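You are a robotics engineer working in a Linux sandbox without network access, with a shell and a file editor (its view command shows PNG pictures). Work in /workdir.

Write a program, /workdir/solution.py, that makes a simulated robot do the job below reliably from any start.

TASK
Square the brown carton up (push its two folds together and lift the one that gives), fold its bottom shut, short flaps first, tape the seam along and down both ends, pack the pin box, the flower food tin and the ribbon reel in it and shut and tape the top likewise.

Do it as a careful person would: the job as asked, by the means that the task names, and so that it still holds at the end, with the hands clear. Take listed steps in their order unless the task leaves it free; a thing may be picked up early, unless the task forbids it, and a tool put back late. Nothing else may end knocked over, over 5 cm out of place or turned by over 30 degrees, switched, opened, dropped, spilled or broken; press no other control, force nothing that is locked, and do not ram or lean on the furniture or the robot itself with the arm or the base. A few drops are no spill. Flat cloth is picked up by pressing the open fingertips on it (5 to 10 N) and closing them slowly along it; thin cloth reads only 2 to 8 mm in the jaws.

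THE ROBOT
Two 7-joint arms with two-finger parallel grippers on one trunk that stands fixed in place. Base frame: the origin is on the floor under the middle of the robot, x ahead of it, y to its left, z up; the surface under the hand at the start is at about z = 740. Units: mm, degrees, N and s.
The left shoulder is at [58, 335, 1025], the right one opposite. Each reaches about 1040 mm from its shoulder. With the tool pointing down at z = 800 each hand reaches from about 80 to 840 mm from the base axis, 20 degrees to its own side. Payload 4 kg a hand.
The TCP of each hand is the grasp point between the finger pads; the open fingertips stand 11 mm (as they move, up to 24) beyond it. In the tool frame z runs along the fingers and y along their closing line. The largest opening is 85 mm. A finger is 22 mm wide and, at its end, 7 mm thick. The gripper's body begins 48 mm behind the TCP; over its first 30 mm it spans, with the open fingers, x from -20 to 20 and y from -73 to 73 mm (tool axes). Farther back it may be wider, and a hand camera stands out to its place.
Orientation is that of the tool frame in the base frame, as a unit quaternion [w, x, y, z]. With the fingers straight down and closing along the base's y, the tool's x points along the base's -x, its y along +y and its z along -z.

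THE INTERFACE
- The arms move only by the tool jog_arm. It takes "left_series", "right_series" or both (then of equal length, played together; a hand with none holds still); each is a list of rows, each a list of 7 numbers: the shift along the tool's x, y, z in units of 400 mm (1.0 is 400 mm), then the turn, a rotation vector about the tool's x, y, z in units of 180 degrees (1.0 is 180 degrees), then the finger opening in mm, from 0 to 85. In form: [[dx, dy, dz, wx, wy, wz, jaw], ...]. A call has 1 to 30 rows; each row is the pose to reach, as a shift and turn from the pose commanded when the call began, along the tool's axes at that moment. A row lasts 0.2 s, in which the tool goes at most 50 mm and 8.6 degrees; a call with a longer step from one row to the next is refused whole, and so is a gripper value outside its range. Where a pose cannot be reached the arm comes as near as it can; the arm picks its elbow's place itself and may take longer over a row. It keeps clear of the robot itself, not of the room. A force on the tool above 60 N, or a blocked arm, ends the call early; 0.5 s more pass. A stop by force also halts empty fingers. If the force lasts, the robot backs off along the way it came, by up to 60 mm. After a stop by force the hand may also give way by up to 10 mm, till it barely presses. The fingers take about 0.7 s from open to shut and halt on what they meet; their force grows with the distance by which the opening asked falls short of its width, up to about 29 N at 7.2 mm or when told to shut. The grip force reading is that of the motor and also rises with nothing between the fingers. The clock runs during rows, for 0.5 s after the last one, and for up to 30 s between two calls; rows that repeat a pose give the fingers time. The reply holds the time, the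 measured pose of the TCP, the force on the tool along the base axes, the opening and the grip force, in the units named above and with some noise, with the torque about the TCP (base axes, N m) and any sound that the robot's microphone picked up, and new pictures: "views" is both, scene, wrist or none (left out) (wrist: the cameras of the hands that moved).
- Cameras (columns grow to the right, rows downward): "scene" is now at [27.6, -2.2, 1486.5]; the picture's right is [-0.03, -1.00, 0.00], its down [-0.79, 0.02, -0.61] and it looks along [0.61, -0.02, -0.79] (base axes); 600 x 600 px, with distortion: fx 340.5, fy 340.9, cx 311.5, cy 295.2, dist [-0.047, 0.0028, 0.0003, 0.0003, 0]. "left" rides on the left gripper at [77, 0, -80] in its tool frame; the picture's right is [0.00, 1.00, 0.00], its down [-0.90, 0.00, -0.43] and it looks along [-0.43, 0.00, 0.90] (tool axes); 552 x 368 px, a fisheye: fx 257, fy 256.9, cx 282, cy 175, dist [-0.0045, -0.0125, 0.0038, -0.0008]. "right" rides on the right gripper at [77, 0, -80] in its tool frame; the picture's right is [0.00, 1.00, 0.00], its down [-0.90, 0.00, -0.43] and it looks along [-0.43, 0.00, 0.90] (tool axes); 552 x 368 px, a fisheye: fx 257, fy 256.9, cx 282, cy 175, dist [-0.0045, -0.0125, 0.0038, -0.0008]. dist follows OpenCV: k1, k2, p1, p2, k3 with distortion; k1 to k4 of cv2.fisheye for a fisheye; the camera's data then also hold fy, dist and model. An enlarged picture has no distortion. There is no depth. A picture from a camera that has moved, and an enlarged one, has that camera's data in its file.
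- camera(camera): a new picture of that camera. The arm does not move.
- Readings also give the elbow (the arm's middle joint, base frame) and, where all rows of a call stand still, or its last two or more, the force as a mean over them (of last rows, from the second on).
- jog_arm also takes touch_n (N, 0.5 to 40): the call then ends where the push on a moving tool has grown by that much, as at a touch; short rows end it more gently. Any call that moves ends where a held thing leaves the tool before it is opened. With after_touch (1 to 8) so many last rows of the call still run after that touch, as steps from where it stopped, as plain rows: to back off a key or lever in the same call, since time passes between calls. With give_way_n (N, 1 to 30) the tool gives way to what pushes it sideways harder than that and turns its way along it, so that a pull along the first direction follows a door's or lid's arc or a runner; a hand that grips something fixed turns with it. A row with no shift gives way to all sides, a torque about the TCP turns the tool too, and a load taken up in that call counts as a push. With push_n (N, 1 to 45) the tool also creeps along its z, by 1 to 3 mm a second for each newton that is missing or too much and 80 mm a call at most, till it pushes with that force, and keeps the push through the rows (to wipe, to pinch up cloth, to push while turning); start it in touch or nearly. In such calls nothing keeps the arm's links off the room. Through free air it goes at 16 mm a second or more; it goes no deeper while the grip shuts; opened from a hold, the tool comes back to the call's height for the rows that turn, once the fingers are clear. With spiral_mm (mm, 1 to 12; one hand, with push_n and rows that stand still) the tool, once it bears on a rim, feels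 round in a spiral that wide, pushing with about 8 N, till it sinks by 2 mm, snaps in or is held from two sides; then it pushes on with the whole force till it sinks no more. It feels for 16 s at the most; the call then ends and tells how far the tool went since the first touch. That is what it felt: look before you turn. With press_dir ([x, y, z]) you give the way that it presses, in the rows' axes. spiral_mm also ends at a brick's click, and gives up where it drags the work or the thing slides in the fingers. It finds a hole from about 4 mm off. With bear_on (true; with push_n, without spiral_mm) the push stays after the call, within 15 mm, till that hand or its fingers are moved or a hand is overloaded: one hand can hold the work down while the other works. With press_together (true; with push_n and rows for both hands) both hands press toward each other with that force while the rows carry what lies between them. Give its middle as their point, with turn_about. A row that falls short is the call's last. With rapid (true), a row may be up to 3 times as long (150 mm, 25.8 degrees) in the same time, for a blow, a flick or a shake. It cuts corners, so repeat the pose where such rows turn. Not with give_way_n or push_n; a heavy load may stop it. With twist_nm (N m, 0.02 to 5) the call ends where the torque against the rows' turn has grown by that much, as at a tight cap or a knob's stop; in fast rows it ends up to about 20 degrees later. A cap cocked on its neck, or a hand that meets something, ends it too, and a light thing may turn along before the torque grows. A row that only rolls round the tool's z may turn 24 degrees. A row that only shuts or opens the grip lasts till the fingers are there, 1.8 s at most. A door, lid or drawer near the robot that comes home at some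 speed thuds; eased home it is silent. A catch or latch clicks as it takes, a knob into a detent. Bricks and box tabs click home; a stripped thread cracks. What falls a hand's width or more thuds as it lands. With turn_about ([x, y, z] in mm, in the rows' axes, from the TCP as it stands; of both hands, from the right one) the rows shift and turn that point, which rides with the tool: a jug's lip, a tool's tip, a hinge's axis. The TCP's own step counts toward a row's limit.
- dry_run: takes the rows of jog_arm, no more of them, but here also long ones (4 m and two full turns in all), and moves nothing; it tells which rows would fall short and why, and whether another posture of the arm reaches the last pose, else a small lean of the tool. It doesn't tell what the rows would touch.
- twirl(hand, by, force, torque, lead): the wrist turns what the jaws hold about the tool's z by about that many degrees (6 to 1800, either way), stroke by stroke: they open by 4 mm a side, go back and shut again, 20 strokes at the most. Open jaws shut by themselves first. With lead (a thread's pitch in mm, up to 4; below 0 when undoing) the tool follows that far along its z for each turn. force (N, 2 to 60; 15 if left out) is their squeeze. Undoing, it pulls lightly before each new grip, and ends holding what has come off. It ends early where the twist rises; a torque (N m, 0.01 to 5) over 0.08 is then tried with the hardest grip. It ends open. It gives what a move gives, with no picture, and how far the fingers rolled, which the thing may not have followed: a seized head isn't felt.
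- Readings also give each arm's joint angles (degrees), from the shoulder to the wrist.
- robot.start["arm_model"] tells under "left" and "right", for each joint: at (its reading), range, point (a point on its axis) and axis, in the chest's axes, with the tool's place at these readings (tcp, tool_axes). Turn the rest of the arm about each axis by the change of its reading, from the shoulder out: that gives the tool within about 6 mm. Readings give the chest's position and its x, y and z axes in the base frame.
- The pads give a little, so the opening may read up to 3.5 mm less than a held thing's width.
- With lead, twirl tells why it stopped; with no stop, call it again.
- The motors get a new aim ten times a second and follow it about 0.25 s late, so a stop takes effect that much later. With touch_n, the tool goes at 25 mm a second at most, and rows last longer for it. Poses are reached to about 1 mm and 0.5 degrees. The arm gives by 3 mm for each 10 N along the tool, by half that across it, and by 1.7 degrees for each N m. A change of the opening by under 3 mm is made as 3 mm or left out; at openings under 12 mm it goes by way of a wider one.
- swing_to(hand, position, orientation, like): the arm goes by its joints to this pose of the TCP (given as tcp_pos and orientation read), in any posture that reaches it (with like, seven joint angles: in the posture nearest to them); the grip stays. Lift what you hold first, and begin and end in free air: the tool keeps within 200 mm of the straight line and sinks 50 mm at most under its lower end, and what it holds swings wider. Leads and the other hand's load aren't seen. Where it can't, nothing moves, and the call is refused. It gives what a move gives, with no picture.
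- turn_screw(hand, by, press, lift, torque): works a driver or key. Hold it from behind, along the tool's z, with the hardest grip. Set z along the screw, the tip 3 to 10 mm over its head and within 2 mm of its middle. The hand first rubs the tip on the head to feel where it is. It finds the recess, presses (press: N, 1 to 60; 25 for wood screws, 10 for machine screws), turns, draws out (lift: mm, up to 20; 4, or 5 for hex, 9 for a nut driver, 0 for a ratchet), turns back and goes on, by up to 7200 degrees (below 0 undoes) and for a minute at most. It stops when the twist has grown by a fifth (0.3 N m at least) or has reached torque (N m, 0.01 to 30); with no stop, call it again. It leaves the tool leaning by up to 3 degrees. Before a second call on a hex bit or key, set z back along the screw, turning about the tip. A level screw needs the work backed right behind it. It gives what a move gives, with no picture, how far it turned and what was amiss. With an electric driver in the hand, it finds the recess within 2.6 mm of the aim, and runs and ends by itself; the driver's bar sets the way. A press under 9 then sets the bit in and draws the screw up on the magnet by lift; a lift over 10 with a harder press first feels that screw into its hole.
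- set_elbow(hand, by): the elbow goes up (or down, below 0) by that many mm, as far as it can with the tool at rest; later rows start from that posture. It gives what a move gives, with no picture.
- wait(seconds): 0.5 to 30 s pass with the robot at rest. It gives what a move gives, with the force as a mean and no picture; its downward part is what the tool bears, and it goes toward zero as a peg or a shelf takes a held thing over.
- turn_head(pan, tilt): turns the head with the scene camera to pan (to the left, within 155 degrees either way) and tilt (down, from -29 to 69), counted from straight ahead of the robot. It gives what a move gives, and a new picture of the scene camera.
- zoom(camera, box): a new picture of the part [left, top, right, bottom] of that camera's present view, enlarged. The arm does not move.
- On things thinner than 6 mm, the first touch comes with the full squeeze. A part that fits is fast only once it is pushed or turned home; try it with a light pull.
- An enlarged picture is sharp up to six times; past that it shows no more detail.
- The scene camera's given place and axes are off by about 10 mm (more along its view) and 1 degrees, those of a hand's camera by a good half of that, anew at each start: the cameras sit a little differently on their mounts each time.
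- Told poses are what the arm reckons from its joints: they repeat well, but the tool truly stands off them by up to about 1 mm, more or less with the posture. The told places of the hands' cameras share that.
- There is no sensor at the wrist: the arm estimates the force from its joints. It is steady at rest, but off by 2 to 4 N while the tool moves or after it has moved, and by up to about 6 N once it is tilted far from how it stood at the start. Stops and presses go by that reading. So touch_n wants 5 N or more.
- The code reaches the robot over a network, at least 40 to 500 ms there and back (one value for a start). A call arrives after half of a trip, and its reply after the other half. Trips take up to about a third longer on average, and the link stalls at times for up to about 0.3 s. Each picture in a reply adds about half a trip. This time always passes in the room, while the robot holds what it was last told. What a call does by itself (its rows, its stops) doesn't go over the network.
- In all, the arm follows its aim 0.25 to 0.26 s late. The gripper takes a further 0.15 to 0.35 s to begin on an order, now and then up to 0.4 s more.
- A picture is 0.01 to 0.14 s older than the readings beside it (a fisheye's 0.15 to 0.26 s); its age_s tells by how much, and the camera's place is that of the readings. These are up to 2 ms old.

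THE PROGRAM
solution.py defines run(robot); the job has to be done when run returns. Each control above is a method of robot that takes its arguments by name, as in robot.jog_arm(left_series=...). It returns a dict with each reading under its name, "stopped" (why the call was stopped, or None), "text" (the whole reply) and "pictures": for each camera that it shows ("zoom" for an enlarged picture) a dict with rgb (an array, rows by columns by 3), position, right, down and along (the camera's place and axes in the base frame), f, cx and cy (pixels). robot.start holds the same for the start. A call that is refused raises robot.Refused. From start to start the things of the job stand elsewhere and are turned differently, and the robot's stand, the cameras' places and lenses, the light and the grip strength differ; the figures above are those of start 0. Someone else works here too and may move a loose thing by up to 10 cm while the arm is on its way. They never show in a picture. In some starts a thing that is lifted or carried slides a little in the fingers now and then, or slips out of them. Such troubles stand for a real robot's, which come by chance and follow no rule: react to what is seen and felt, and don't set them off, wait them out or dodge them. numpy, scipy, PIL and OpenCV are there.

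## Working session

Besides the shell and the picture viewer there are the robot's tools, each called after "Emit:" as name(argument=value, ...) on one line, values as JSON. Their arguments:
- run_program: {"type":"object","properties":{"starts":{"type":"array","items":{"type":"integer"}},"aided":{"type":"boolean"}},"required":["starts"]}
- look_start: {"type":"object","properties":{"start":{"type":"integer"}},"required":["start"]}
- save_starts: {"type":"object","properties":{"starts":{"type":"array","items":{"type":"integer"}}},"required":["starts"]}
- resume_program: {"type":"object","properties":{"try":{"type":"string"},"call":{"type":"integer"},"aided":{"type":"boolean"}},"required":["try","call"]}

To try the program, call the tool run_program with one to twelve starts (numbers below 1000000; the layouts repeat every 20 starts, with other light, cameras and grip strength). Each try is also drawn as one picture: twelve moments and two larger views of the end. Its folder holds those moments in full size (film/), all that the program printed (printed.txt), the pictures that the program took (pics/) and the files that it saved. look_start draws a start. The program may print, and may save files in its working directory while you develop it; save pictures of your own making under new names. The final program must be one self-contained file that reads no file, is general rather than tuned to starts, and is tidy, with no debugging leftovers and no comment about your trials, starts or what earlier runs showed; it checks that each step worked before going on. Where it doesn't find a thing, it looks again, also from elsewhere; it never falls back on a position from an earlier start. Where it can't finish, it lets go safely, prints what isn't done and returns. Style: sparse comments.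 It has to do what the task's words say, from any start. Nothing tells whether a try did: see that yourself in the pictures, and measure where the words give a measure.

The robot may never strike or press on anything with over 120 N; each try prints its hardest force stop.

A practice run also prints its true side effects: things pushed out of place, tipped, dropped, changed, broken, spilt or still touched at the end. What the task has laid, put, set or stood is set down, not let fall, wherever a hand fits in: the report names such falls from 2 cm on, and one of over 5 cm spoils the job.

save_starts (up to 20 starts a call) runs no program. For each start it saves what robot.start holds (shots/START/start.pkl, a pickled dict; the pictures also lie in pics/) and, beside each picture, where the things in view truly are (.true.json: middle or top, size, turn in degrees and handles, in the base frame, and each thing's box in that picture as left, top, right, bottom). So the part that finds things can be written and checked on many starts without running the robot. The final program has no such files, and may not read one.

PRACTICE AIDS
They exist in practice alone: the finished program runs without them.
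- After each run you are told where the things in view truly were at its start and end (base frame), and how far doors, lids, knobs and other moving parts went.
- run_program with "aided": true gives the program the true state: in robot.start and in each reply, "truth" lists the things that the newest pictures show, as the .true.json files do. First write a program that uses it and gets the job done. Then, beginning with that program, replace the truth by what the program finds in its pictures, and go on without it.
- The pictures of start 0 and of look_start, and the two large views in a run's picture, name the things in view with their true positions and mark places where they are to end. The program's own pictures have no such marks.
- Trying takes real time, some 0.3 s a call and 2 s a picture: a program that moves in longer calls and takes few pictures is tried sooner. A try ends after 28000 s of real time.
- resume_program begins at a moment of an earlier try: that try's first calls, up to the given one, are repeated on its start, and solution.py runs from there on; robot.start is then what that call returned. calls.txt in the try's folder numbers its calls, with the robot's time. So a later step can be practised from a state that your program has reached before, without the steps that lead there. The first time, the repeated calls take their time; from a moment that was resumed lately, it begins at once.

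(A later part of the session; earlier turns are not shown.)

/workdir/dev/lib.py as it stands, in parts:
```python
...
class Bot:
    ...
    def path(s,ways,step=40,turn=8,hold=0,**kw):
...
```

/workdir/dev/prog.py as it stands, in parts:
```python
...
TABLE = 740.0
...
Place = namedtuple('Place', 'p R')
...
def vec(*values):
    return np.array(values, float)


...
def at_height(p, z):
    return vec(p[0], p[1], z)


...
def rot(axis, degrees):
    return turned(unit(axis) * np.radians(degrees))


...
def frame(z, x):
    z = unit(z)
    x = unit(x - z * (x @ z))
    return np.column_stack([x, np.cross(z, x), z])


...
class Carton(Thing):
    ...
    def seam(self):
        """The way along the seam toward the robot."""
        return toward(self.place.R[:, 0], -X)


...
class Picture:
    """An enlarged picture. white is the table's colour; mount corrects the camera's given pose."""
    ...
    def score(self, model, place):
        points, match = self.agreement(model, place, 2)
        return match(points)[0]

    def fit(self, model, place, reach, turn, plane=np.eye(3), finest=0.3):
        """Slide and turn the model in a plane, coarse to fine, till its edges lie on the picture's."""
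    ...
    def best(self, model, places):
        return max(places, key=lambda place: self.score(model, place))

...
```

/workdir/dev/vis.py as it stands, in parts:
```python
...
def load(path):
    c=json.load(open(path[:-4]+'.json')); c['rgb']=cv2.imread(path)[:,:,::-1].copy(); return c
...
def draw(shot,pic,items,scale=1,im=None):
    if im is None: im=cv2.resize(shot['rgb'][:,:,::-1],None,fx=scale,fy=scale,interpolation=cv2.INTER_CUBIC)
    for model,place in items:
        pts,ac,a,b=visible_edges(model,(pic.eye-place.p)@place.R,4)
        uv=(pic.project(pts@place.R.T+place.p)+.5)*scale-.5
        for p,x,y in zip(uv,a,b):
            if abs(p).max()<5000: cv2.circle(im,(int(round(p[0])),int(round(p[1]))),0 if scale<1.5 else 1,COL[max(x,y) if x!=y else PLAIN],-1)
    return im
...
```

View /workdir/m.png

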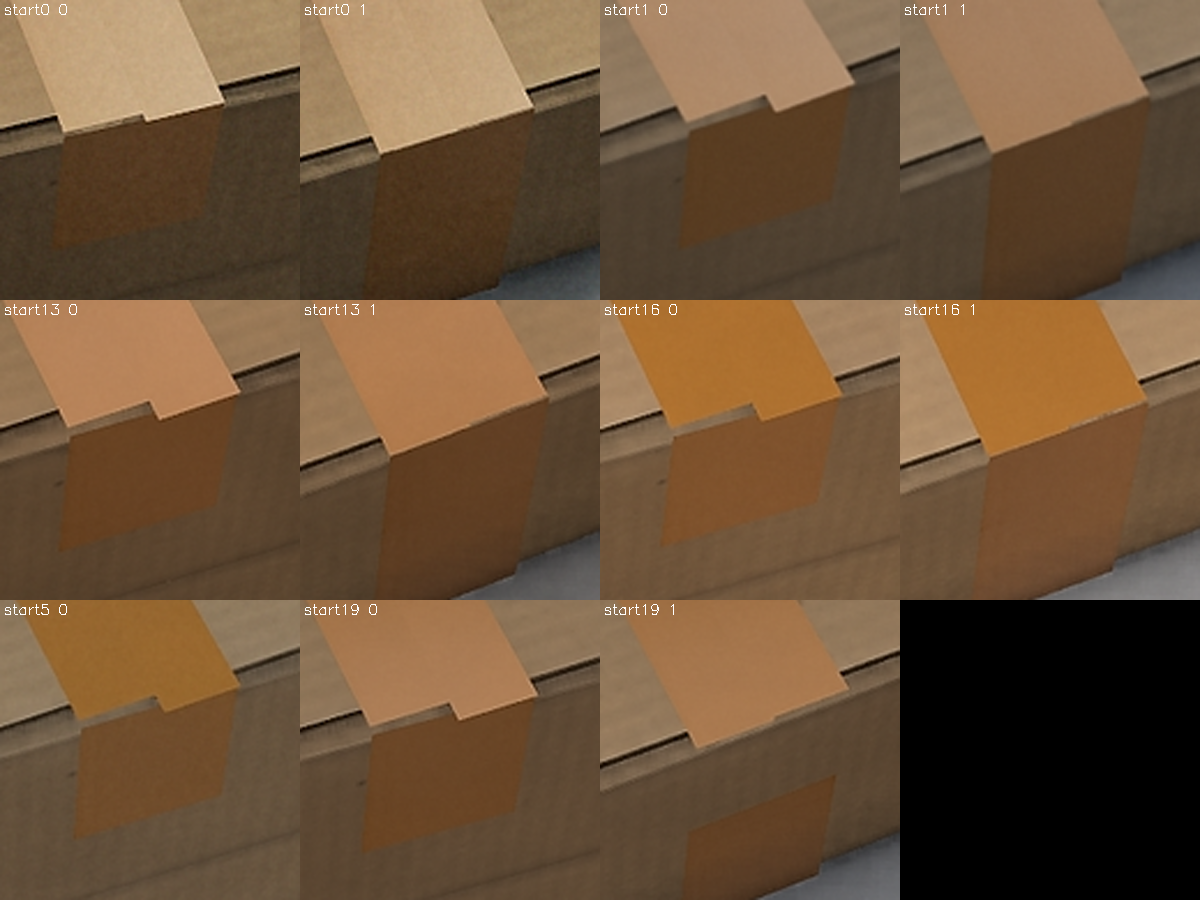

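```bash
cd /workdir/dev; cat > inside.py <<'EOF'
import sys,re,os; sys.path.insert(0,'/workdir/dev')
from vis import *
ims=[]
for run in sys.argv[1:]:
    S={int(f.split('_')[-2]):pickle.load(open(f,'rb')) for f in glob.glob('/workdir/runs/%s/step_*.pkl'%run)}
    if 11 not in S: continue
    shots=[d for d in (pickle.load(open(f,'rb')) for f in sorted(glob.glob('/workdir/runs/%s/z*.pkl'%run))) if d['camera']=='left'][:3]
    for k,d in enumerate(shots):
        s=S[9+k]; sh=d['shot']; sh['rgb']=cv2.imdecode(sh['rgb'],1); pic=Picture(sh,s['eyes']['white']); c=s['carton']; o=[]; items=[]
        for th in s['goods']:
            t0=time.time()
            start=Place(at_height(c.place.p,TABLE+7.5+th.height/2),frame(Z,c.seam()))
            pl=pic.best(th.model,[pic.fit(th.model,start,90,th.symmetry/2)])
            tr=[v for n,v in d['truth'].items() if n.endswith(th.name) and 'centre' in v]
            o.append('%s %.2f @%s err %s'%(th.name[:4],pic.score(th.model,pl),((pl.p-c.place.p)@frame(Z,-c.seam()))[:2].round(),(pl.p-tr[0]['centre'])[:2].round() if tr else None)); items.append((th.model,pl))
        print(run,k,' | '.join(o)); ims.append(cv2.resize(draw(sh,pic,items),(330,330)))
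cv2.imwrite('/workdir/m.png',np.vstack([np.hstack(ims[i:i+3]) for i in range(0,min(9,len(ims)),3)]))
EOF
python3 inside.py 044_start1 044_start13 044_start16 044_start5 044_start19
```

```text
044_start1 0 pin  1.03 @[-60.  -3.] err [-0. -2.] | ribb 0.31 @[  8. -27.] err [   2. -296.] | flow 0.30 @[  9. -26.] err [-119. -213.]
044_start1 1 pin  0.25 @[62. 51.] err [123.  49.] | ribb 1.22 @[74.  2.] err [3. 3.] | flow 0.65 @[69.  2.] err [ -58. -186.]
044_start1 2 pin  0.82 @[-66.  -2.] err [-6. -1.] | ribb 1.38 @[68. -2.] err [-3. -1.] | flow 0.91 @[ 8. -2.] err [-4. -2.]
044_start13 0 pin  1.10 @[-59.  -4.] err [ 5. -6.] | ribb 0.33 @[  7. -30.] err [  41. -313.] | flow 0.32 @[  9. -29.] err [ -43. -374.]
044_start13 1 pin  0.32 @[56. 39.] err [114.  37.] | ribb 1.27 @[68.  5.] err [-5.  5.] | flow 0.74 @[64.  4.] err [   8. -340.]
044_start13 2 pin  0.90 @[-60.  -5.] err [-0. -6.] | ribb 0.80 @[75. -6.] err [ 4. -6.] | flow 0.91 @[15. -6.] err [ 2. -6.]
044_start16 0 pin  0.99 @[-58.   3.] err [1. 2.] | ribb 0.32 @[  8. -23.] err [-120. -396.] | flow 0.30 @[ 10. -22.] err [ -13. -380.]
044_start16 1 pin  0.27 @[63. 33.] err [123.  28.] | ribb 1.26 @[68. -3.] err [-3. -3.] | flow 0.75 @[64. -3.] err [  41. -363.]
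044_start16 2 pin  0.86 @[-64.   3.] err [-4.  2.] | ribb 1.03 @[70.  3.] err [-0.  3.] | flow 0.93 @[10.  2.] err [-2.  2.]
044_start5 0 pin  1.14 @[-64.  -3.] err [ 1. -4.] | ribb 0.31 @[  4. -28.] err [  62. -291.] | flow 0.27 @[  4. -26.] err [ -71. -297.]
044_start5 1 pin  0.29 @[ 70. -33.] err [132. -31.] | ribb 1.29 @[72.  5.] err [1. 4.] | flow 0.73 @[68.  5.] err [  -9. -265.]
044_start5 2 pin  0.93 @[-66.  -4.] err [-2. -5.] | ribb 0.94 @[67. -3.] err [-0. -4.] | flow 0.96 @[10. -3.] err [-1. -4.]
044_start19 0 pin  1.11 @[-47.   4.] err [13.  2.] | ribb 0.33 @[ 19. -24.] err [-178. -303.] | flow 0.33 @[ 20. -23.] err [-212. -217.]
044_start19 1 pin  0.20 @[56. 36.] err [115.  33.] | ribb 1.29 @[60.  1.] err [-10.  -1.] | flow 0.78 @[57.  1.] err [-175. -192.]
044_start19 2 pin  0.85 @[-53.   2.] err [6. 0.] | ribb 0.81 @[81.  3.] err [10.  1.] | flow 0.97 @[20.  0.] err [7. 1.]
```

View /workdir/m.png

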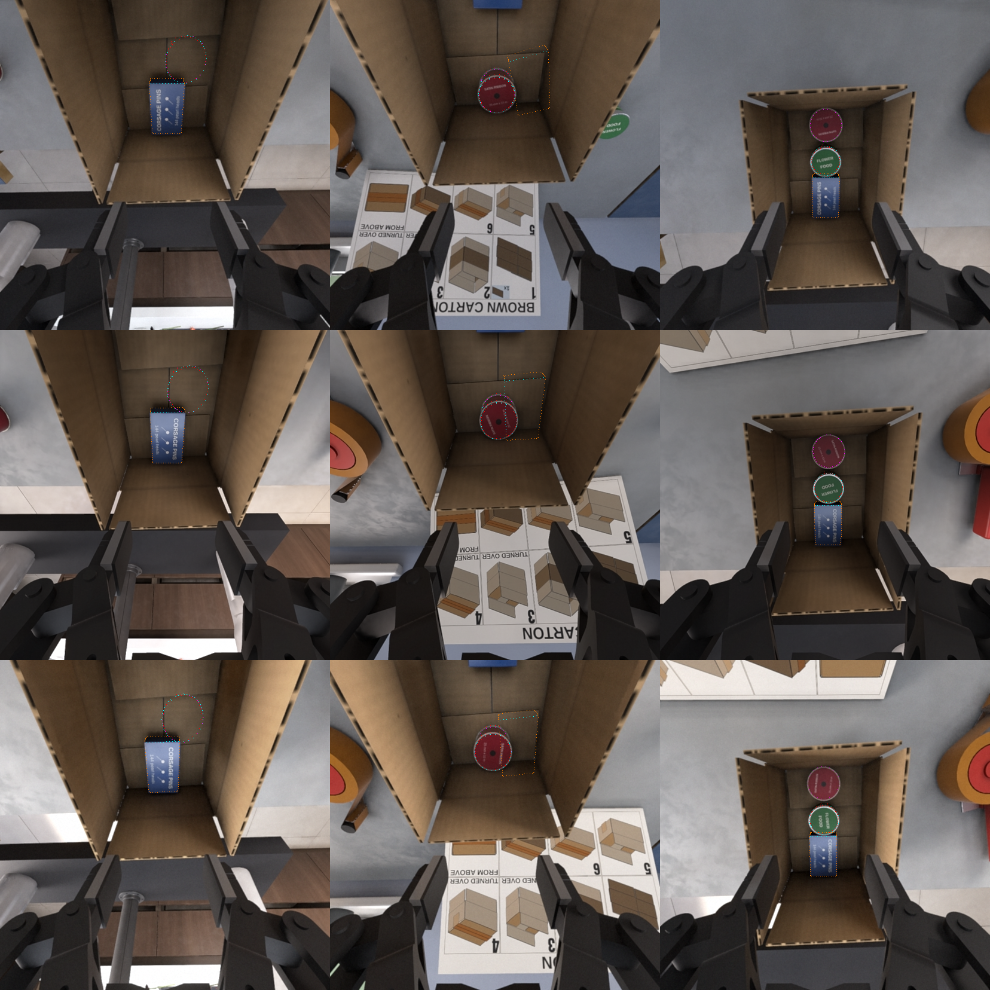

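```bash
cd /workdir; for s in 1 13 16 5 19; do grep "fold_short" runs/044_start$s/moves.txt | grep -E "\| l(2[0-9]|30) " | sed -E 's/ q\[[^]]*\]//g' | cut -c1-190; done; grep -h "pack:" runs/044_start1/moves.txt | sed -E 's/ q\[[^]]*\]//g' | cut -c1-170 | head -24; cd dev; python3 - <<'EOF'
import sys; sys.path.insert(0,'/workdir/dev')
from vis import *
d=pickle.load(open('/workdir/runs/044_start5/z68.pkl','rb')); sh=d['shot']; sh['rgb']=cv2.imdecode(sh['rgb'],1)
s=pickle.load(open(glob.glob('/workdir/runs/044_start5/step_13*')[0],'rb')); pic=Picture(sh,s['eyes']['white'],s['eyes']['mount'])
R=rot(Z,-25)@rot(Y,-3.7)@rot(X,180); p=vec(607,-641,767)
for uv in ((407,207),(417,203),(447,223),(500,275),(522,390),(441,381),(421,240)):
    ray=pic.axes@vec(*((vec(*uv)-pic.centre)/pic.f),1); e=(pic.eye-p)@R; r=ray@R; print(uv,e+r*(-29-e[2])/r[2])
EOF
```

```text
[197.5] attempt:1454>fold_short:1141 | l25 [507 -55 889] F[1.6 -2.8 1.5] M[23 16 5] w0.0 | r25 [512 -206 892] F[1.3 2.4 4.1] M[20 37 17] w0.0
[217.2] attempt:1454>fold_short:1141 | l25 [505 -43 888] F[0.1 -3. 1.2] M[12 -5 0] w0.0 | r25 [510 -203 888] F[0.7 1. 0.3] M[17 33 19] w0.0
[606.5] attempt:1454>fold_short:1141 | l25 [508 -62 824] F[2.2 -5.5 4.6] M[13 28 -5] w0.0 | r25 [512 -207 825] F[0.5 4.5 10. ] M[22 22 14] w0.0
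[249.2] attempt:1454>fold_short:1141 | l25 [484 -56 890] F[-0.4 -3.5 3.4] M[11 -1 10] w0.0 | r25 [488 -209 890] F[-1.4 1.7 2.7] M[46 -22 11] w0.0
[269.2] attempt:1454>fold_short:1141 | l25 [482 -49 887] F[1.4 -3.6 2.9] M[8 27 -12] w0.0 | r25 [486 -207 888] F[-0.9 0.7 4.8] M[51 -11 17] w0.0
[719.0] attempt:1454>fold_short:1141 | l25 [484 -64 824] F[2.1 -8.2 4.9] M[7 19 -17] w0.0 | r25 [486 -209 826] F[-1.8 8.6 11.9] M[48 -16 2] w0.0
[240.9] attempt:1454>fold_short:1141 | l25 [467 -57 889] F[0.6 -2.4 1.1] M[-13 25 10] w0.0 | r25 [471 -210 890] F[-0.5 2.1 3.5] M[12 6 46] w0.0
[259.2] attempt:1454>fold_short:1141 | l25 [466 -52 888] F[-1.2 -3.1 0.7] M[8 -21 7] w0.0 | r25 [470 -211 889] F[-0.5 3.4 3.8] M[-21 -18 22] w0.0
[651.8] attempt:1454>fold_short:1141 | l25 [469 -65 824] F[-1.3 -6. 4.8] M[-28 0 -2] w0.0 | r25 [472 -210 825] F[-3.4 10.5 11.4] M[-31 -15 27] w0.0
[191.6] attempt:1454>fold_short:1141 | l25 [510 -57 890] F[-0.5 -1.6 2.5] M[-14 6 11] w0.0 | r25 [510 -210 890] F[1.5 3.2 0.5] M[-12 13 8] w0.0
[210.5] attempt:1454>fold_short:1141 | l25 [501 -53 890] F[0.2 -3.7 4.9] M[-12 12 10] w0.0 | r25 [510 -209 888] F[1.1 3. 1.5] M[9 27 33] w0.0
[608.6] attempt:1454>fold_short:1141 | l25 [517 -66 825] F[-0.4 -5.3 4.1] M[-1 -12 6] w0.0 | r25 [511 -211 825] F[0.7 6.3 7.5] M[0 -13 3] w0.0
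[627.8] attempt:1454>fold_short:1141 | l25 [517 -71 822] F[-0.9 -8.4 1.8] M[-10 -8 23] w0.0 | r25 [512 -217 830] F[0.2 13.8 15.8] M[24 3 10] w0.0
[235.7] attempt:1454>fold_short:1141 | l25 [506 -56 891] F[-1.8 -3.9 3.7] M[20 -22 -12] w0.0 | r25 [510 -210 890] F[-0.6 4.8 2.6] M[-23 2 4] w0.0
[257.6] attempt:1454>fold_short:1141 | l25 [506 -49 889] F[0.2 -3.5 1.9] M[0 -6 -6] w0.0 | r25 [510 -209 889] F[-0.5 3.7 1.1] M[-17 16 11] w0.0
[684.9] attempt:1454>fold_short:1141 | l25 [508 -63 824] F[1.2 -7. 5.8] M[19 -4 -22] w0.0 | r25 [510 -207 825] F[-0.6 7.4 7.6] M[-7 27 10] w0.0
[466.5] pack:1390>pick:1375 | l11 [612 166 768] F[-0.2 -1.2 0.5] M[21 -12 -29] w71.9
[469.6] pack:1390>pick:1381 | l3 [612 166 798] F[0. -0.5 0.7] M[18 -6 -11] w49.3
[471.4] attempt:1454>pack:1400 | l6 [598 136 970] F[0.2 -0.6 0. ] M[12 23 -14] w49.3
[474.3] pack:1402>fly:611 | l7 [464 -134 970] F[1.5 -1. -0.8] M[26 4 -15] w49.3
[475.5] attempt:1454>pack:1403 | l3 [463 -134 935] F[-0.2 -1.4 0.4] M[35 7 7] w49.3
[482.1] attempt:1454>pack:1404 | l30 [464 -134 787] F[0.5 -0.8 -1.3] M[18 1 2] w49.3
[484.1] attempt:1454>pack:1409 | l7 [454 -134 778] F[-0.3 -1.1 -0.7] M[22 10 -3] w49.3
[485.1] attempt:1454>pack:1411 | l2 [454 -134 775] F[0.2 0.4 1.7] M[10 14 4] w49.3
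[486.4] pack:1413>grip:617 | l1 [454 -134 774] F[0.2 0.1 1.9] M[0 -13 9] w57.2
[488.1] attempt:1454>pack:1414 | l6 [454 -134 820] F[1.5 -1.3 0.9] M[3 19 -2] w57.2
[490.9] attempt:1454>pack:1415 | l11 [463 -134 975] F[0.2 -0.7 -0.4] M[11 23 -22] w57.2
[507.2] pack:1390>pick:1375 | l11 [514 134 767] F[0.7 0.3 -0.1] M[6 16 -3] w75.9
[510.3] pack:1390>pick:1381 | l3 [514 134 798] F[0.5 1.1 -0.2] M[-11 5 -20] w53.7
[512.1] attempt:1454>pack:1400 | l6 [520 107 971] F[1. 0.2 -0.4] M[-2 18 -16] w53.7
[515.2] pack:1402>fly:611 | l6 [573 -136 969] F[1.5 1.3 1. ] M[-18 17 -14] w53.7
[516.4] attempt:1454>pack:1403 | l3 [573 -136 934] F[0.4 1. -0.3] M[-1 11 -6] w53.7
[523.0] attempt:1454>pack:1404 | l30 [573 -136 786] F[1. -0.1 -0.6] M[23 11 0] w53.7
[524.8] attempt:1454>pack:1409 | l6 [580 -137 777] F[-1. 0.1 0.1] M[-7 -1 -4] w53.7
[525.8] attempt:1454>pack:1411 | l2 [580 -137 775] F[-0.3 0.7 1.5] M[-7 17 4] w53.7
[527.0] pack:1413>grip:617 | l1 [580 -136 774] F[-0.6 0.4 0.6] M[-7 9 6] w61.2
[528.8] attempt:1454>pack:1414 | l6 [580 -137 819] F[0.8 0.3 1.1] M[11 13 -13] w61.2
[531.6] attempt:1454>pack:1415 | l11 [573 -137 975] F[0.4 -0.1 0.5] M[22 11 -11] w61.2
[548.2] pack:1390>pick:1375 | l11 [636 51 768] F[1.1 1.4 1. ] M[-11 26 -27] w74.4
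[551.1] pack:1390>pick:1381 | l3 [636 51 798] F[0.7 0. -0.2] M[-2 31 -9] w50.8
(407, 207) [136.9 -56.8 -29. ]
(417, 203) [143.5 -49.  -29. ]
(447, 223) [125.7 -26.2 -29. ]
(500, 275) [ 77.   12.1 -29. ]
(522, 390) [-36.6  22.7 -29. ]
(441, 381) [-41.9 -33.4 -29. ]
(421, 240) [101.4 -46.2 -29. ]
```

```bash
cd /workdir/dev; wc -l parts/*.py; cat parts/a_base.py parts/b_models.py
```

```text
  107 parts/a_base.py
  190 parts/b_models.py
  210 parts/c_vision.py
  113 parts/d_arms.py
  100 parts/e_plan.py
  782 parts/f_job.py
 1502 total
"""Square a flat carton up, tape its bottom, pack three things in it and tape its top."""
import re
from collections import namedtuple

import cv2
import numpy as np
from scipy import ndimage
from scipy.optimize import least_squares
from scipy.spatial.transform import Rotation

X, Y, Z = np.eye(3)
TABLE = 740.0
SIDE = {'left': 1, 'right': -1}

Pose = namedtuple('Pose', 'p R jaw')
Place = namedtuple('Place', 'p R')
Stowing = namedtuple('Stowing', 'width lower slide facing leans')


class Failed(Exception):
    """A step did not have the result that it should have."""


# ---------------------------------------------------------------- geometry

def vec(*values):
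    return np.array(values, float)


def cos(degrees):
    return np.cos(np.radians(degrees))


def sin(degrees):
    return np.sin(np.radians(degrees))


def norm(v):
    return np.linalg.norm(v, axis=-1)


def unit(v):
    return v / norm(v)[..., None]


def at_height(p, z):
    return vec(p[0], p[1], z)


def heading(v):
    return np.degrees(np.arctan2(v[1], v[0]))


def direction(yaw):
    return vec(cos(yaw), sin(yaw), 0)


def wrap(degrees, middle=0):
    return (degrees - middle + 180) % 360 + middle - 180


def toward(v, way):
    """v or its opposite, whichever points more along way."""
    return v if v @ way >= 0 else -v


def turned(rotvec):
    return Rotation.from_rotvec(rotvec).as_matrix()


def rot(axis, degrees):
    return turned(unit(axis) * np.radians(degrees))


def rotvec(R):
    return Rotation.from_matrix(R).as_rotvec()


def frame(z, x):
    z = unit(z)
    x = unit(x - z * (x @ z))
    return np.column_stack([x, np.cross(z, x), z])


def down(yaw):
    return frame(-Z, -direction(yaw))


def leaning(way, degrees, camera):
    """Fingers down but tipped toward way, with the hand's camera on the given side."""
    return frame(way * sin(degrees) - Z * cos(degrees), camera)


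def tip_length(jaw):
    return np.sqrt(57.15 ** 2 - (jaw / 2 - 5) ** 2) - 32.1 - 0.6 * (1 - jaw / 85)


def touching(R, jaw, point, normal):
    """The pose in which the fingertips just touch a face at this point."""
    half = 11 * abs(normal @ R[:, 0]) + (jaw / 2 + 7) * abs(normal @ R[:, 1])
    return Pose(point + normal * half - R[:, 2] * tip_length(jaw), R, jaw)


def shifted(pose, by):
    return pose._replace(p=pose.p + by)


# ---------------------------------------------------------------- shapes

PLAIN, CARD, TAPE, RED, BLUE, GREEN, DARK, WHITE = range(8)


class Prism:
    """A convex outline drawn out along z. A model is a list of these."""

    def __init__(self, colour, outline, low, high, origin=np.zeros(3), axes=np.eye(3)):
        self.colour = colour
        a, b = (origin + np.c_[outline, np.full(len(outline), z)] @ axes.T for z in (low, high))
        after = np.roll(np.arange(len(a)), -1)
        self.edges = [*zip(a, a[after]), *zip(b, b[after]), *zip(a, b)]
        sides = unit(np.cross(a[after] - a, axes[:, 2]))
        sides *= np.sign(sides[0] @ (a[0] - a.mean(0)))
        self.normals = np.vstack([sides, -axes[:, 2], axes[:, 2]])
        self.offsets = (self.normals * np.vstack([a, a[0], b[0]])).sum(1)


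def rectangle(x0, x1, y0, y1):
    return [(x0, y0), (x1, y0), (x1, y1), (x0, y1)]


def circle(radius, x=0, y=0):
    return [(x + radius * cos(a), y + radius * sin(a)) for a in range(0, 360, 15)]


def link(a, b, radius):
    along = heading(np.subtract(b, a))
    return [(end[0] + radius * cos(along + turn + k), end[1] + radius * sin(along + turn + k))
            for end, turn in ((b, 0), (a, 180)) for k in (-90, -45, 0, 45, 90)]


# The carton's axes: u along its seams, h from bottom to top, d across; the origin is its middle.
HALF_U, HALF_D, BOARD, FLAP = 100, 70, 3.5, 71
HINGE = {'short': 47, 'long': 51}
BOTTOM, TOP = -1, 1


def carton_model(skew, folds):
    """skew is 90 when it is square; folds holds four flap angles for either end."""
    rise = 2 * HALF_D * vec(cos(skew), 0, sin(skew))
    left, right = vec(-HALF_U, 0, -HALF_D), vec(HALF_U, 0, -HALF_D)
    corners = [left, right, right + rise, left + rise]
    model = []
    for i, kind in enumerate(('long', 'short') * 2):
        a, b = corners[i], corners[(i + 1) % 4]
        along, half = unit(b - a), norm(b - a) / 2
        out = np.cross(Y, along)
        middle = (a + b + out * BOARD) / 2
        wall = rectangle(-half, half, -HINGE[kind], HINGE[kind])
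        model.append(Prism(CARD, wall, -BOARD / 2, BOARD / 2, middle, np.c_[along, Y, out]))
        for end in (BOTTOM, TOP):
            way = end * Y * cos(folds[end][i]) - out * sin(folds[end][i])
            model.append(Prism(CARD, rectangle(BOARD - half, half - BOARD, 0, FLAP), -BOARD / 2, BOARD / 2,
                               middle + end * Y * HINGE[kind], np.c_[along, way, np.cross(along, way)]))
    return model


# The gun's axes: x from handle to nose, z along its roll, upward as it lies on its side plate.
ROLLER, ROLLER_RADIUS = vec(141.5, -50.5, 0), 12
GUN_GRIP, GUN_HEIGHT = vec(-48, -17, -1), 29
GUN = [Prism(RED, rectangle(-151, -25, -27, -8), -16, 15),
       Prism(TAPE, circle(54.5, 36.5, 8), -24, 24),
       Prism(RED, circle(37.5, 36.5, 8), -24, 24.5),
       Prism(PLAIN, circle(ROLLER_RADIUS, *ROLLER[:2]), -25, 25)]

CALIBRATION_JAW = 58
FINGERS = [Prism(colour, np.array(outline) * (1, side), -half, half, axes=np.c_[Z, Y, -X])
           for side in (1, -1) for colour, half, outline in (
               (DARK, 18, link((-77.7, 61.8), (-30.4, 54.6), 5.7)),
               (DARK, 19, link((-75.6, 13.1), (-24, 36.1), 6)),
               (DARK, 13, [(-36, 48.4), (-24.4, 52.5), (-21, 42.9), (-33.6, 39.8)]),
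               (DARK, 7, rectangle(-30, 13, 36, 42.5)),
               (PLAIN, 11, rectangle(-18.6, 19.7, 28.5, 36)),
               (DARK, 15, [(-77, 0), (-77, 40), (-49.6, 18), (-47.5, 15), (-47.5, 0)]))]


class Thing:
    """Something on the table. discs are (x, y, radius, height) in its own axes and cover it."""

    def __init__(self, name, colour, model, height, discs, symmetry):
        self.name, self.colour, self.model, self.symmetry = name, colour, model, symmetry
        self.height, self.discs = height, np.array(discs, float)
        self.place = Place(vec(0, 0, TABLE + height / 2), np.eye(3))
        self.packed = False

    def middle(self):
        return self.place.p

    def radius(self):
        return (norm(self.discs[:, :2]) + self.discs[:, 2]).max()

    def rests(self):
        """The ways in which it may lie on the table."""
        return [self.place]

    def posts(self):
        """Upright cylinders (x, y, radius, top) that the hands have to keep clear of."""
        feet = self.place.p + self.discs[:, :2] @ self.place.R[:, :2].T
        return np.c_[feet[:, :2], self.discs[:, 2], TABLE + self.discs[:, 3]]


class Carton(Thing):
    def __init__(self):
        super().__init__('carton', CARD, None, 2 * (HALF_D + BOARD), [], 180)
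        self.skew, self.squared, self.folds = 2, False, {BOTTOM: [0] * 4, TOP: [0] * 4}
        self.reshape()

    def reshape(self):
        self.model = carton_model(self.skew, self.folds)

    def middle(self):
        return self.place.p + self.place.R @ vec(cos(self.skew), 0, sin(self.skew) - 1) * HALF_D

    def radius(self):
        return 165 + 45 * cos(self.skew)

    def posts(self):
        marks = np.vstack([np.linspace(a, b, 12) for prism in self.model for a, b in prism.edges[:4]])
        marks = self.place.p + marks @ self.place.R.T
        return np.c_[marks[:, :2], np.full(len(marks), 6), marks[:, 2] + BOARD]

    def extent(self, way):
        """How far the squared carton reaches from its middle in this direction."""
        u, h, d = way @ self.place.R
        ends = BOARD / 2 if min(self.folds[TOP if h > 0 else BOTTOM]) > 80 else FLAP - 0.5
        return abs(u) * (HALF_U + BOARD) + abs(h) * (HINGE['long'] + ends) + abs(d) * (HALF_D + BOARD)

    def rests(self):
        if not self.squared:
            return [self.place]
        turns = [rot(Z, yaw) @ R for R in (np.eye(3), rot(Y, 90)) for yaw in (0, 180)] + [rot(X, 90), rot(X, -90)]
        return [Place(at_height(self.place.p, TABLE + self.extent(-self.place.R @ R[2])), R) for R in turns]

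    def seam(self):
        """The way along the seam toward the robot."""
        return toward(self.place.R[:, 0], -X)


def tape_gun():
    discs = [(36, 8, 55, 58), (105, -35, 28, 54), (141, -50, 14, 55), (-15, 5, 30, 4)]
    discs += [(x, -17, 13, 45) for x in range(-142, -20, 15)]
    return Thing('tape gun', RED, GUN, 2 * GUN_HEIGHT, discs, 360)


def leaflet():
    sheet = Prism(WHITE, rectangle(-210, 210, 0, 282), -1, 0, -Z * 132, frame(Z * sin(20) - X * cos(20), -Y))
    discs = [(x, y, 10, 3 * x + 15) for x in (10, 35, 60, 85) for y in range(-200, 201, 20)]
    return Thing('leaflet', WHITE, [sheet], 264, discs, 360)


def goods():
    """Each thing to pack, its width in the jaws, and how it goes in.

    It is lowered and then slid along the seam, to stations counted from the carton's middle away from the
    robot. The hand's camera faces the same way (1) or back (-1), and the wrist leans toward it.
    """
    box = [Prism(BLUE, rectangle(-40, 40, -25, 25), -14, 14)]
    reel = [Prism(RED, circle(26.5), -15, 15)]
    tin = [Prism(GREEN, circle(24.5), -20, 20), Prism(PLAIN, circle(25.7), 10, 19.5)]
    halves = [(x, 0, 32, 28) for x in (-17, 17)]
    return {Thing('pin box', BLUE, box, 28, halves, 180): Stowing(50, -50, -59, 1, (15, 22)),
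            Thing('ribbon reel', RED, reel, 30, [(0, 0, 27, 30)], 0): Stowing(54, 64, 72, -1, (22, 28)),
            Thing('flower food tin', GREEN, tin, 40, [(0, 0, 26, 40)], 0): Stowing(52, 12, 12, 1, (-12, -25))}


TABLE_EDGE = [Prism(CARD, rectangle(0, 2, -400, 400), -30, 0)]


def gaps(points, posts):
    """Distance from each point to each post."""
    aside = norm(points[..., None, :2] - posts[:, :2]) - posts[:, 2]
    return np.hypot(np.maximum(aside, 0), np.maximum(points[..., None, 2] - posts[:, 3], 0))


def clearance(pose, posts):
    half = pose.jaw / 2
    balls = np.array([ball for s in (1, -1) for ball in (
        (0, s * (half + 5), 12, 11), (0, s * (half + 7), -8, 11), (0, s * (half + 22), -30, 15),
        (0, s * 56, -72, 17), (55, s * 25, -143, 27))] + [
        (79, 0, -92, 23), (-35, 0, -98, 22), (0, 0, -90, 40), (0, 0, -160, 47), (0, 0, -235, 47), (0, 0, -310, 50)])
    return (gaps(pose.p + balls[:, :3] @ pose.R.T, posts) - balls[:, 3:]).min()


def stretch(hand, pose):
    """The share of the arm's length that the pose takes."""
    return norm(pose.p - pose.R[:, 2] * 310 - vec(58, SIDE[hand] * 335, 1025)) / 725
```

```bash
cd /workdir/dev; cat parts/c_vision.py parts/d_arms.py
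```

```text
# ---------------------------------------------------------------- finding things in pictures

def cast(model, eye, rays):
    """Depth, face normal and colour of what each ray meets first."""
    depth, normal, colour = np.full(len(rays), 1e6), np.zeros_like(rays), np.full(len(rays), PLAIN)
    for prism in model:
        slope = rays @ prism.normals.T + 1e-12
        reach = (prism.offsets - prism.normals @ eye) / slope
        enter = np.where(slope < 0, reach, -np.inf)
        near = enter.max(1)
        hit = (near < np.where(slope > 0, reach, np.inf).min(1)) & (near < depth)
        depth[hit], normal[hit], colour[hit] = near[hit], prism.normals[enter.argmax(1)[hit]], prism.colour
    return depth, normal, colour


def visible_edges(model, eye, spacing):
    """Points on the edges that show from eye, the way across each, and the colours on both sides."""
    a, b = np.array([edge for prism in model for edge in prism.edges]).transpose(1, 0, 2)
    counts = np.maximum(1, norm(b - a) / spacing).astype(int)
    share = np.concatenate([(np.arange(n) + 0.5) / n for n in counts])
    along = np.repeat(b - a, counts, 0)
    points = np.repeat(a, counts, 0) + along * share[:, None]
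    across = unit(np.cross(along, points - eye))
    (d1, n1, c1), (d2, n2, c2) = (cast(model, eye, unit(points + across * k - eye)) for k in (0.6, -0.6))
    differ = (c1 != c2) | (abs(d1 - d2) > 12) | ((n1 * n2).sum(1) < 0.9)
    keep = differ & (abs(np.minimum(d1, d2) - norm(points - eye)) < 3.5)
    return points[keep], across[keep], c1[keep], c2[keep]


def ramp(value, none, full):
    return np.clip((value - none) / (full - none), 0, 1)


def blurred(image, sigma):
    return cv2.GaussianBlur(image, (0, 0), sigma)


def gradient(image):
    return np.stack([cv2.Sobel(image, -1, 1, 0), cv2.Sobel(image, -1, 0, 1)], -1) / 8


class Picture:
    """An enlarged picture. white is the table's colour; mount corrects the camera's given pose."""

    def __init__(self, shot, white=None, mount=np.zeros(6)):
        axes = np.column_stack([shot['right'], shot['down'], shot['along']])
        self.eye = np.array(shot['position']) + axes @ mount[:3]
        self.axes = axes @ turned(np.radians(mount[3:]))
        self.f, self.centre = shot['f'], vec(shot['cx'], shot['cy'])
        rgb = blurred(shot['rgb'].astype(np.float32), 0.8) + 2
        self.rgb = rgb / np.float32(np.median(rgb) if white is None else white)
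        self.fields = {}

    def project(self, points):
        local = (points - self.eye) @ self.axes
        return self.centre + self.f * local[..., :2] / local[..., 2:]

    def sample(self, image, points):
        """The image's values at rows of points."""
        return cv2.remap(image, self.project(points).astype(np.float32), None, cv2.INTER_LINEAR)

    def mask(self, colour):
        r, g, b = self.rgb.transpose(2, 0, 1)
        light = (r + g + b) / 3
        warm, purple = (r - b) / (3 * light), (r - 2 * g + b) / (3 * light)
        ramps = {CARD: ((warm, .06, .13), (purple, .18, .1)),
                 TAPE: ((warm, .24, .32), (purple, .18, .1)),
                 RED: ((purple, .1, .22),),
                 BLUE: ((warm, -.1, -.2),),
                 GREEN: ((purple, -.1, -.22),),
                 DARK: ((light, .62, .45),),
                 WHITE: ((light, 1.1, 1.4),)}[colour]
        return np.prod([ramp(*arguments) for arguments in ramps], 0)

    def field(self, colour, sigma):
        """The slope of a colour's mask or, for PLAIN, the doubled direction of any edge."""
        key = colour, round(sigma, 1)
        if key not in self.fields:
            if colour != PLAIN:
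                self.fields[key] = gradient(blurred(self.mask(colour), sigma)) * (2.5 * sigma)
            else:
                slope = gradient(np.log(self.rgb))
                gx, gy = slope[..., 0], slope[..., 1]
                scale = blurred((gx * gx + gy * gy).sum(2), 3) + 0.02 ** 2
                doubled = np.dstack([(gx * gx - gy * gy).sum(2), (2 * gx * gy).sum(2)]) / scale[..., None]
                self.fields[key] = blurred(doubled, sigma) * (0.4 * sigma)
        return self.fields[key]

    def agreement(self, model, place, blur):
        """Points on the model's edges, and a function that tells how well they match the picture at some shifts."""
        points, across, outer, inner = visible_edges(model, (self.eye - place.p) @ place.R, max(3, 2 * blur - 2))
        points, across = points @ place.R.T + place.p, across @ place.R.T
        nx, ny = unit(self.project(points + across) - self.project(points)).T
        sigma = max(1.2, blur * self.f / norm(place.p - self.eye))
        weights = {PLAIN: np.c_[nx * nx - ny * ny, 2 * nx * ny] / len(points)}
        borders = max(1, np.sum(outer != inner))
        for colour in {*outer, *inner} - {PLAIN}:
            sign = (outer == colour) * 1.0 - (inner == colour)
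            weights[colour] = np.c_[nx, ny] * sign[:, None] * min(1, blur / 3) / borders

        def match(marks, shifts=np.zeros((1, 3))):
            marks, shifts = (np.float32(v @ self.axes).T for v in (marks - self.eye, shifts))
            x, y, z = np.ascontiguousarray(marks)[:, None] + np.ascontiguousarray(shifts)[..., None]
            pixels = [k / z * np.float32(self.f) + np.float32(centre) for k, centre in zip((x, y), self.centre)]
            return sum(cv2.remap(self.field(colour, sigma), *pixels, cv2.INTER_LINEAR).reshape(len(z), -1)
                       @ np.float32(weight).ravel() for colour, weight in weights.items())
        return points, match

    def score(self, model, place):
        points, match = self.agreement(model, place, 2)
        return match(points)[0]

    def fit(self, model, place, reach, turn, plane=np.eye(3), finest=0.3):
        """Slide and turn the model in a plane, coarse to fine, till its edges lie on the picture's."""
        step = np.clip(reach / 6, 2, 9)
        while step > finest:
            points, match = self.agreement(model, place, step * 0.8)
            middle = points.mean(0)
            notch = np.degrees(step / norm(points - middle).max())
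            shifts = step * np.arange(-(reach // step), reach // step + 1)
            shifts = np.dstack(np.meshgrid(shifts, shifts)).reshape(-1, 2) @ plane[:, :2].T
            options = []
            for degrees in notch * np.arange(-(turn // notch), turn // notch + 1):
                R = rot(plane[:, 2], degrees)
                scores = match((points - middle) @ R.T + middle, shifts)
                options.append((scores.max(), R, shifts[scores.argmax()]))
            _, R, shift = max(options, key=lambda option: option[0])
            place = Place(middle + R @ (place.p - middle) + shift, R @ place.R)
            reach, turn, step = step * 1.25, min(turn, notch * 1.25), step / 2.5
        return place

    def best(self, model, places):
        return max(places, key=lambda place: self.score(model, place))

    def search(self, thing, rest):
        """The likeliest place of a thing anywhere in the picture, lying as it does at rest."""
        offset, radius = rest.R @ thing.place.R.T @ (thing.place.p - thing.middle()), thing.radius()
        grid = np.meshgrid(np.arange(280, 900, 5.), np.arange(-750, 450, 5.), rest.p[2] - offset[2])
        grid = np.stack(grid, -1)[:, :, 0]
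        mask = self.sample(self.mask(thing.colour), grid)
        size = radius / 15 if thing.colour == CARD else 4
        blobs = blurred(mask, size) - blurred(mask, 2 * size)
        peaks = np.flatnonzero(blobs == ndimage.maximum_filter(blobs, 15))
        places = []
        for seed in grid.reshape(-1, 3)[peaks[np.argsort(-blobs.flat[peaks])[:4]]]:
            for yaw in range(0, max(thing.symmetry, 1), 60):
                start = Place(seed + rot(Z, yaw) @ offset, rot(Z, yaw) @ rest.R)
                places.append(self.fit(thing.model, start, min(radius * 0.7, 110), min(thing.symmetry, 33), finest=2))
        return self.fit(thing.model, self.best(thing.model, places), 8, min(thing.symmetry, 4))


class Eyes:
    def __init__(self, robot):
        self.robot = robot
        self.scene = robot.turn_head(pan=-10, tilt=50)['pictures']['scene']
        self.white, self.mount = None, np.zeros(6)

    def shot(self, centre, radius):
        view = centre - self.scene['position']
        depth = view @ self.scene['along']
        size = self.scene['rgb'].shape[0]
        half = np.clip(self.scene['f'] * radius * norm(view) / depth ** 2, size / 12, size / 2)
        middle = vec(self.scene['cx'], self.scene['cy'])
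        middle += self.scene['f'] * vec(view @ self.scene['right'], view @ self.scene['down']) / depth
        corner = np.clip(middle - half, 0, size - 2 * half).astype(int)
        box = [*corner.tolist(), *(corner + int(2 * half)).tolist()]
        return self.robot.zoom(camera='scene', box=box)['pictures']['zoom']

    def look(self, centre, radius):
        return Picture(self.shot(centre, radius), self.white, self.mount)

    def look_from(self, hand):
        return Picture(self.robot.zoom(camera=hand, box=[112, 5, 452, 345])['pictures']['zoom'], self.white)

    def overview(self):
        """The whole work place; the commonest colour on the table sets the white."""
        shot = self.shot(vec(560, -130, TABLE + 60), 480)
        grid = np.stack(np.meshgrid(np.arange(430, 720, 4.), np.arange(-620, 260, 4.), TABLE), -1)[:, :, 0]
        picture = Picture(shot, 1, self.mount)
        colours = picture.sample(picture.rgb, grid).reshape(-1, 3)
        colours = colours[colours.all(1)]
        tints = colours / colours.sum(1, keepdims=True)
        near = np.ones(len(tints), bool)
        for spread in (0.05, 0.03, 0.02):
            near = norm(tints - np.median(tints[near], 0)) < spread
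        self.white = np.median(colours[near], 0)
        return Picture(shot, self.white, self.mount)

    def calibrate(self, views):
        """Correct the scene camera's pose by pictures of the fingers at known poses. Returns the misfit in mm."""
        for reach, turn in ((50, 4), (12, 2), (4, 1)):
            marks = []
            for shot, poses in views:
                picture = Picture(shot, None, self.mount)
                for pose in poses:
                    seen = picture.fit(FINGERS, Place(pose.p, pose.R), reach, turn, frame(pose.p - picture.eye, Y))
                    ray = unit(seen.p - 35 * seen.R[:, 2] - picture.eye) @ picture.axes
                    marks.append((ray, pose.p - 35 * pose.R[:, 2]))
            rays, points = map(np.array, zip(*marks))
            axes = np.column_stack([self.scene[key] for key in ('right', 'down', 'along')])

            def misfit(mount):
                local = ((points - self.scene['position']) @ axes - mount[:3]) @ turned(np.radians(mount[3:]))
                return np.cross(local, rays)

            self.mount = least_squares(lambda mount: np.r_[misfit(mount).ravel(), mount / (25, 25, 40, 2, 2, 2)],
                                       self.mount, loss='soft_l1').x
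        return np.sort(norm(misfit(self.mount)))[-2]


# ---------------------------------------------------------------- moving the arms

def between(a, b, share):
    return Pose(a.p + (b.p - a.p) * share, a.R @ turned(rotvec(a.R.T @ b.R) * share), a.jaw + (b.jaw - a.jaw) * share)


def tilt_and_yaw(hand, R):
    """The yaw is counted within the range of that hand's last joint."""
    axis = np.cross(R[:, 2], Z)
    tilt = axis * np.arccos(np.clip(-R[2, 2], -1, 1)) / max(norm(axis), 1e-9)
    return tilt, wrap(heading(-turned(-tilt) @ R[:, 0]), SIDE[hand] * 145)


class Arms:
    """Takes the hands through poses in the base frame. Ways are given as {hand: [poses]}."""

    def __init__(self, robot):
        self.robot, self.reply = robot, robot.start
        self.aim = {hand: self.pose(hand)._replace(jaw=85) for hand in SIDE}
        self.carrying = set()
        self.heard = []

    def pose(self, hand):
        R = Rotation.from_quat(np.roll(self.reply[hand + '_orientation'], -1)).as_matrix()
        return Pose(np.array(self.reply[hand + '_tcp_pos']), R, self.reply[hand + '_gripper_width'])

    def force(self, hand):
        return np.array(self.reply[hand + '_contact_force'])

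    def moment(self, hand):
        return np.array(self.reply[hand + '_moment'])

    def forget_aims(self):
        self.aim = {hand: self.pose(hand)._replace(jaw=aim.jaw) for hand, aim in self.aim.items()}

    def row(self, hand, pose):
        aim = self.aim[hand]
        return [*map(float, (pose.p - aim.p) @ aim.R / 400), *map(float, rotvec(aim.R.T @ pose.R) / np.pi),
                float(np.clip(pose.jaw, 0, 85))]

    def play(self, rows, **options):
        """Returns True if a touch ended it."""
        while True:
            count = min(30, *map(len, rows.values()))
            self.reply = self.robot.jog_arm(**options, **{
                hand + '_series': [self.row(hand, pose) for pose in poses[:count]] for hand, poses in rows.items()})
            text, stopped = self.reply['text'], self.reply['stopped']
            self.heard += re.findall(r'\w+', ' '.join(re.findall(r'heard: (.*)', text)))
            if stopped and (row := re.search(r'row (\d+)', stopped)):
                count = min(count, int(row[1]))
            self.aim.update({hand: poses[count - 1] for hand, poses in rows.items()})
            misses = [(norm(self.aim[hand].p - self.pose(hand).p),
                       np.degrees(norm(rotvec(self.aim[hand].R.T @ self.pose(hand).R)))) for hand in rows]
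            if stopped or 'out of reach' in text:
                self.forget_aims()
            if stopped and 'left the tool' in stopped:
                if lost := {hand for hand in self.carrying if f'{hand} hand' in stopped}:
                    self.carrying -= lost
                    raise Failed('it slipped out of the fingers')
                rows = {hand: [between(self.aim[hand], poses[count - 1], 0.5)] + poses[count - 1:]
                        for hand, poses in rows.items()}
                continue
            if stopped and 'touch_n' in options and 'as was asked' in stopped:
                return True
            if stopped:
                raise Failed(stopped)
            if 'out of reach' in text and any(far > 20 or askew > 10 for far, askew in misses):
                raise Failed('a pose is out of reach')
            rows = {hand: poses[count:] for hand, poses in rows.items()}
            if not all(rows.values()):
                return False
            if 'out of reach' in text:
                rows = {hand: [between(self.aim[hand], poses[0], k) for k in (1 / 3, 2 / 3)] + poses
                        for hand, poses in rows.items()}

    def move(self, ways, step=40, turn=8, hold=0, **options):
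        """Straight from pose to pose, at most step mm and turn degrees a row; hold rows let the force settle."""
        rows = {hand: [self.aim[hand]] for hand in ways}
        for i in range(max(map(len, ways.values()))):
            legs = {hand: (rows[hand][-1], way[min(i, len(way) - 1)]) for hand, way in ways.items()}
            count = max(int(max(norm(b.p - a.p) / step, np.degrees(norm(rotvec(a.R.T @ b.R))) / turn) * 0.999) + 1
                        for a, b in legs.values())
            for hand, (a, b) in legs.items():
                rows[hand] += [between(a, b, k / count) for k in range(1, count + 1)]
        return self.play({hand: poses[1:] + poses[-1:] * hold for hand, poses in rows.items()}, **options)

    def together(self, stages, **options):
        """stages is a list of {hand: pose}."""
        return self.move({hand: [stage[hand] for stage in stages] for hand in stages[0]}, **options)

    def fly(self, goals, **options):
        """Through free air, turning each hand the way round that its wrist allows."""
        ways, count = {}, 1
        for hand, goal in goals.items():
            ways[hand] = start, end = self.aim[hand], goal
            (tilt0, yaw0), (tilt1, yaw1) = tilt_and_yaw(hand, start.R), tilt_and_yaw(hand, end.R)
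            turn = np.hypot(np.degrees(norm(tilt1 - tilt0)), yaw1 - yaw0)
            count = max(count, int(max(norm(end.p - start.p) / 45, turn / 7.6)) + 1)
        for hand, (start, end) in ways.items():
            (tilt0, yaw0), (tilt1, yaw1) = tilt_and_yaw(hand, start.R), tilt_and_yaw(hand, end.R)
            ways[hand] = [Pose(start.p + (end.p - start.p) * k,
                               turned(tilt0 + (tilt1 - tilt0) * k) @ down(yaw0 + (yaw1 - yaw0) * k), end.jaw)
                          for k in np.arange(1, count + 1) / count]
        self.move(ways, step=48, turn=8.3, **options)

    def shift(self, shifts, **options):
        return self.move({hand: [shifted(self.aim[hand], by)] for hand, by in shifts.items()}, **options)

    def grip(self, hand, jaw):
        self.play({hand: [self.aim[hand]._replace(jaw=jaw)]})
        return self.pose(hand).jaw
```

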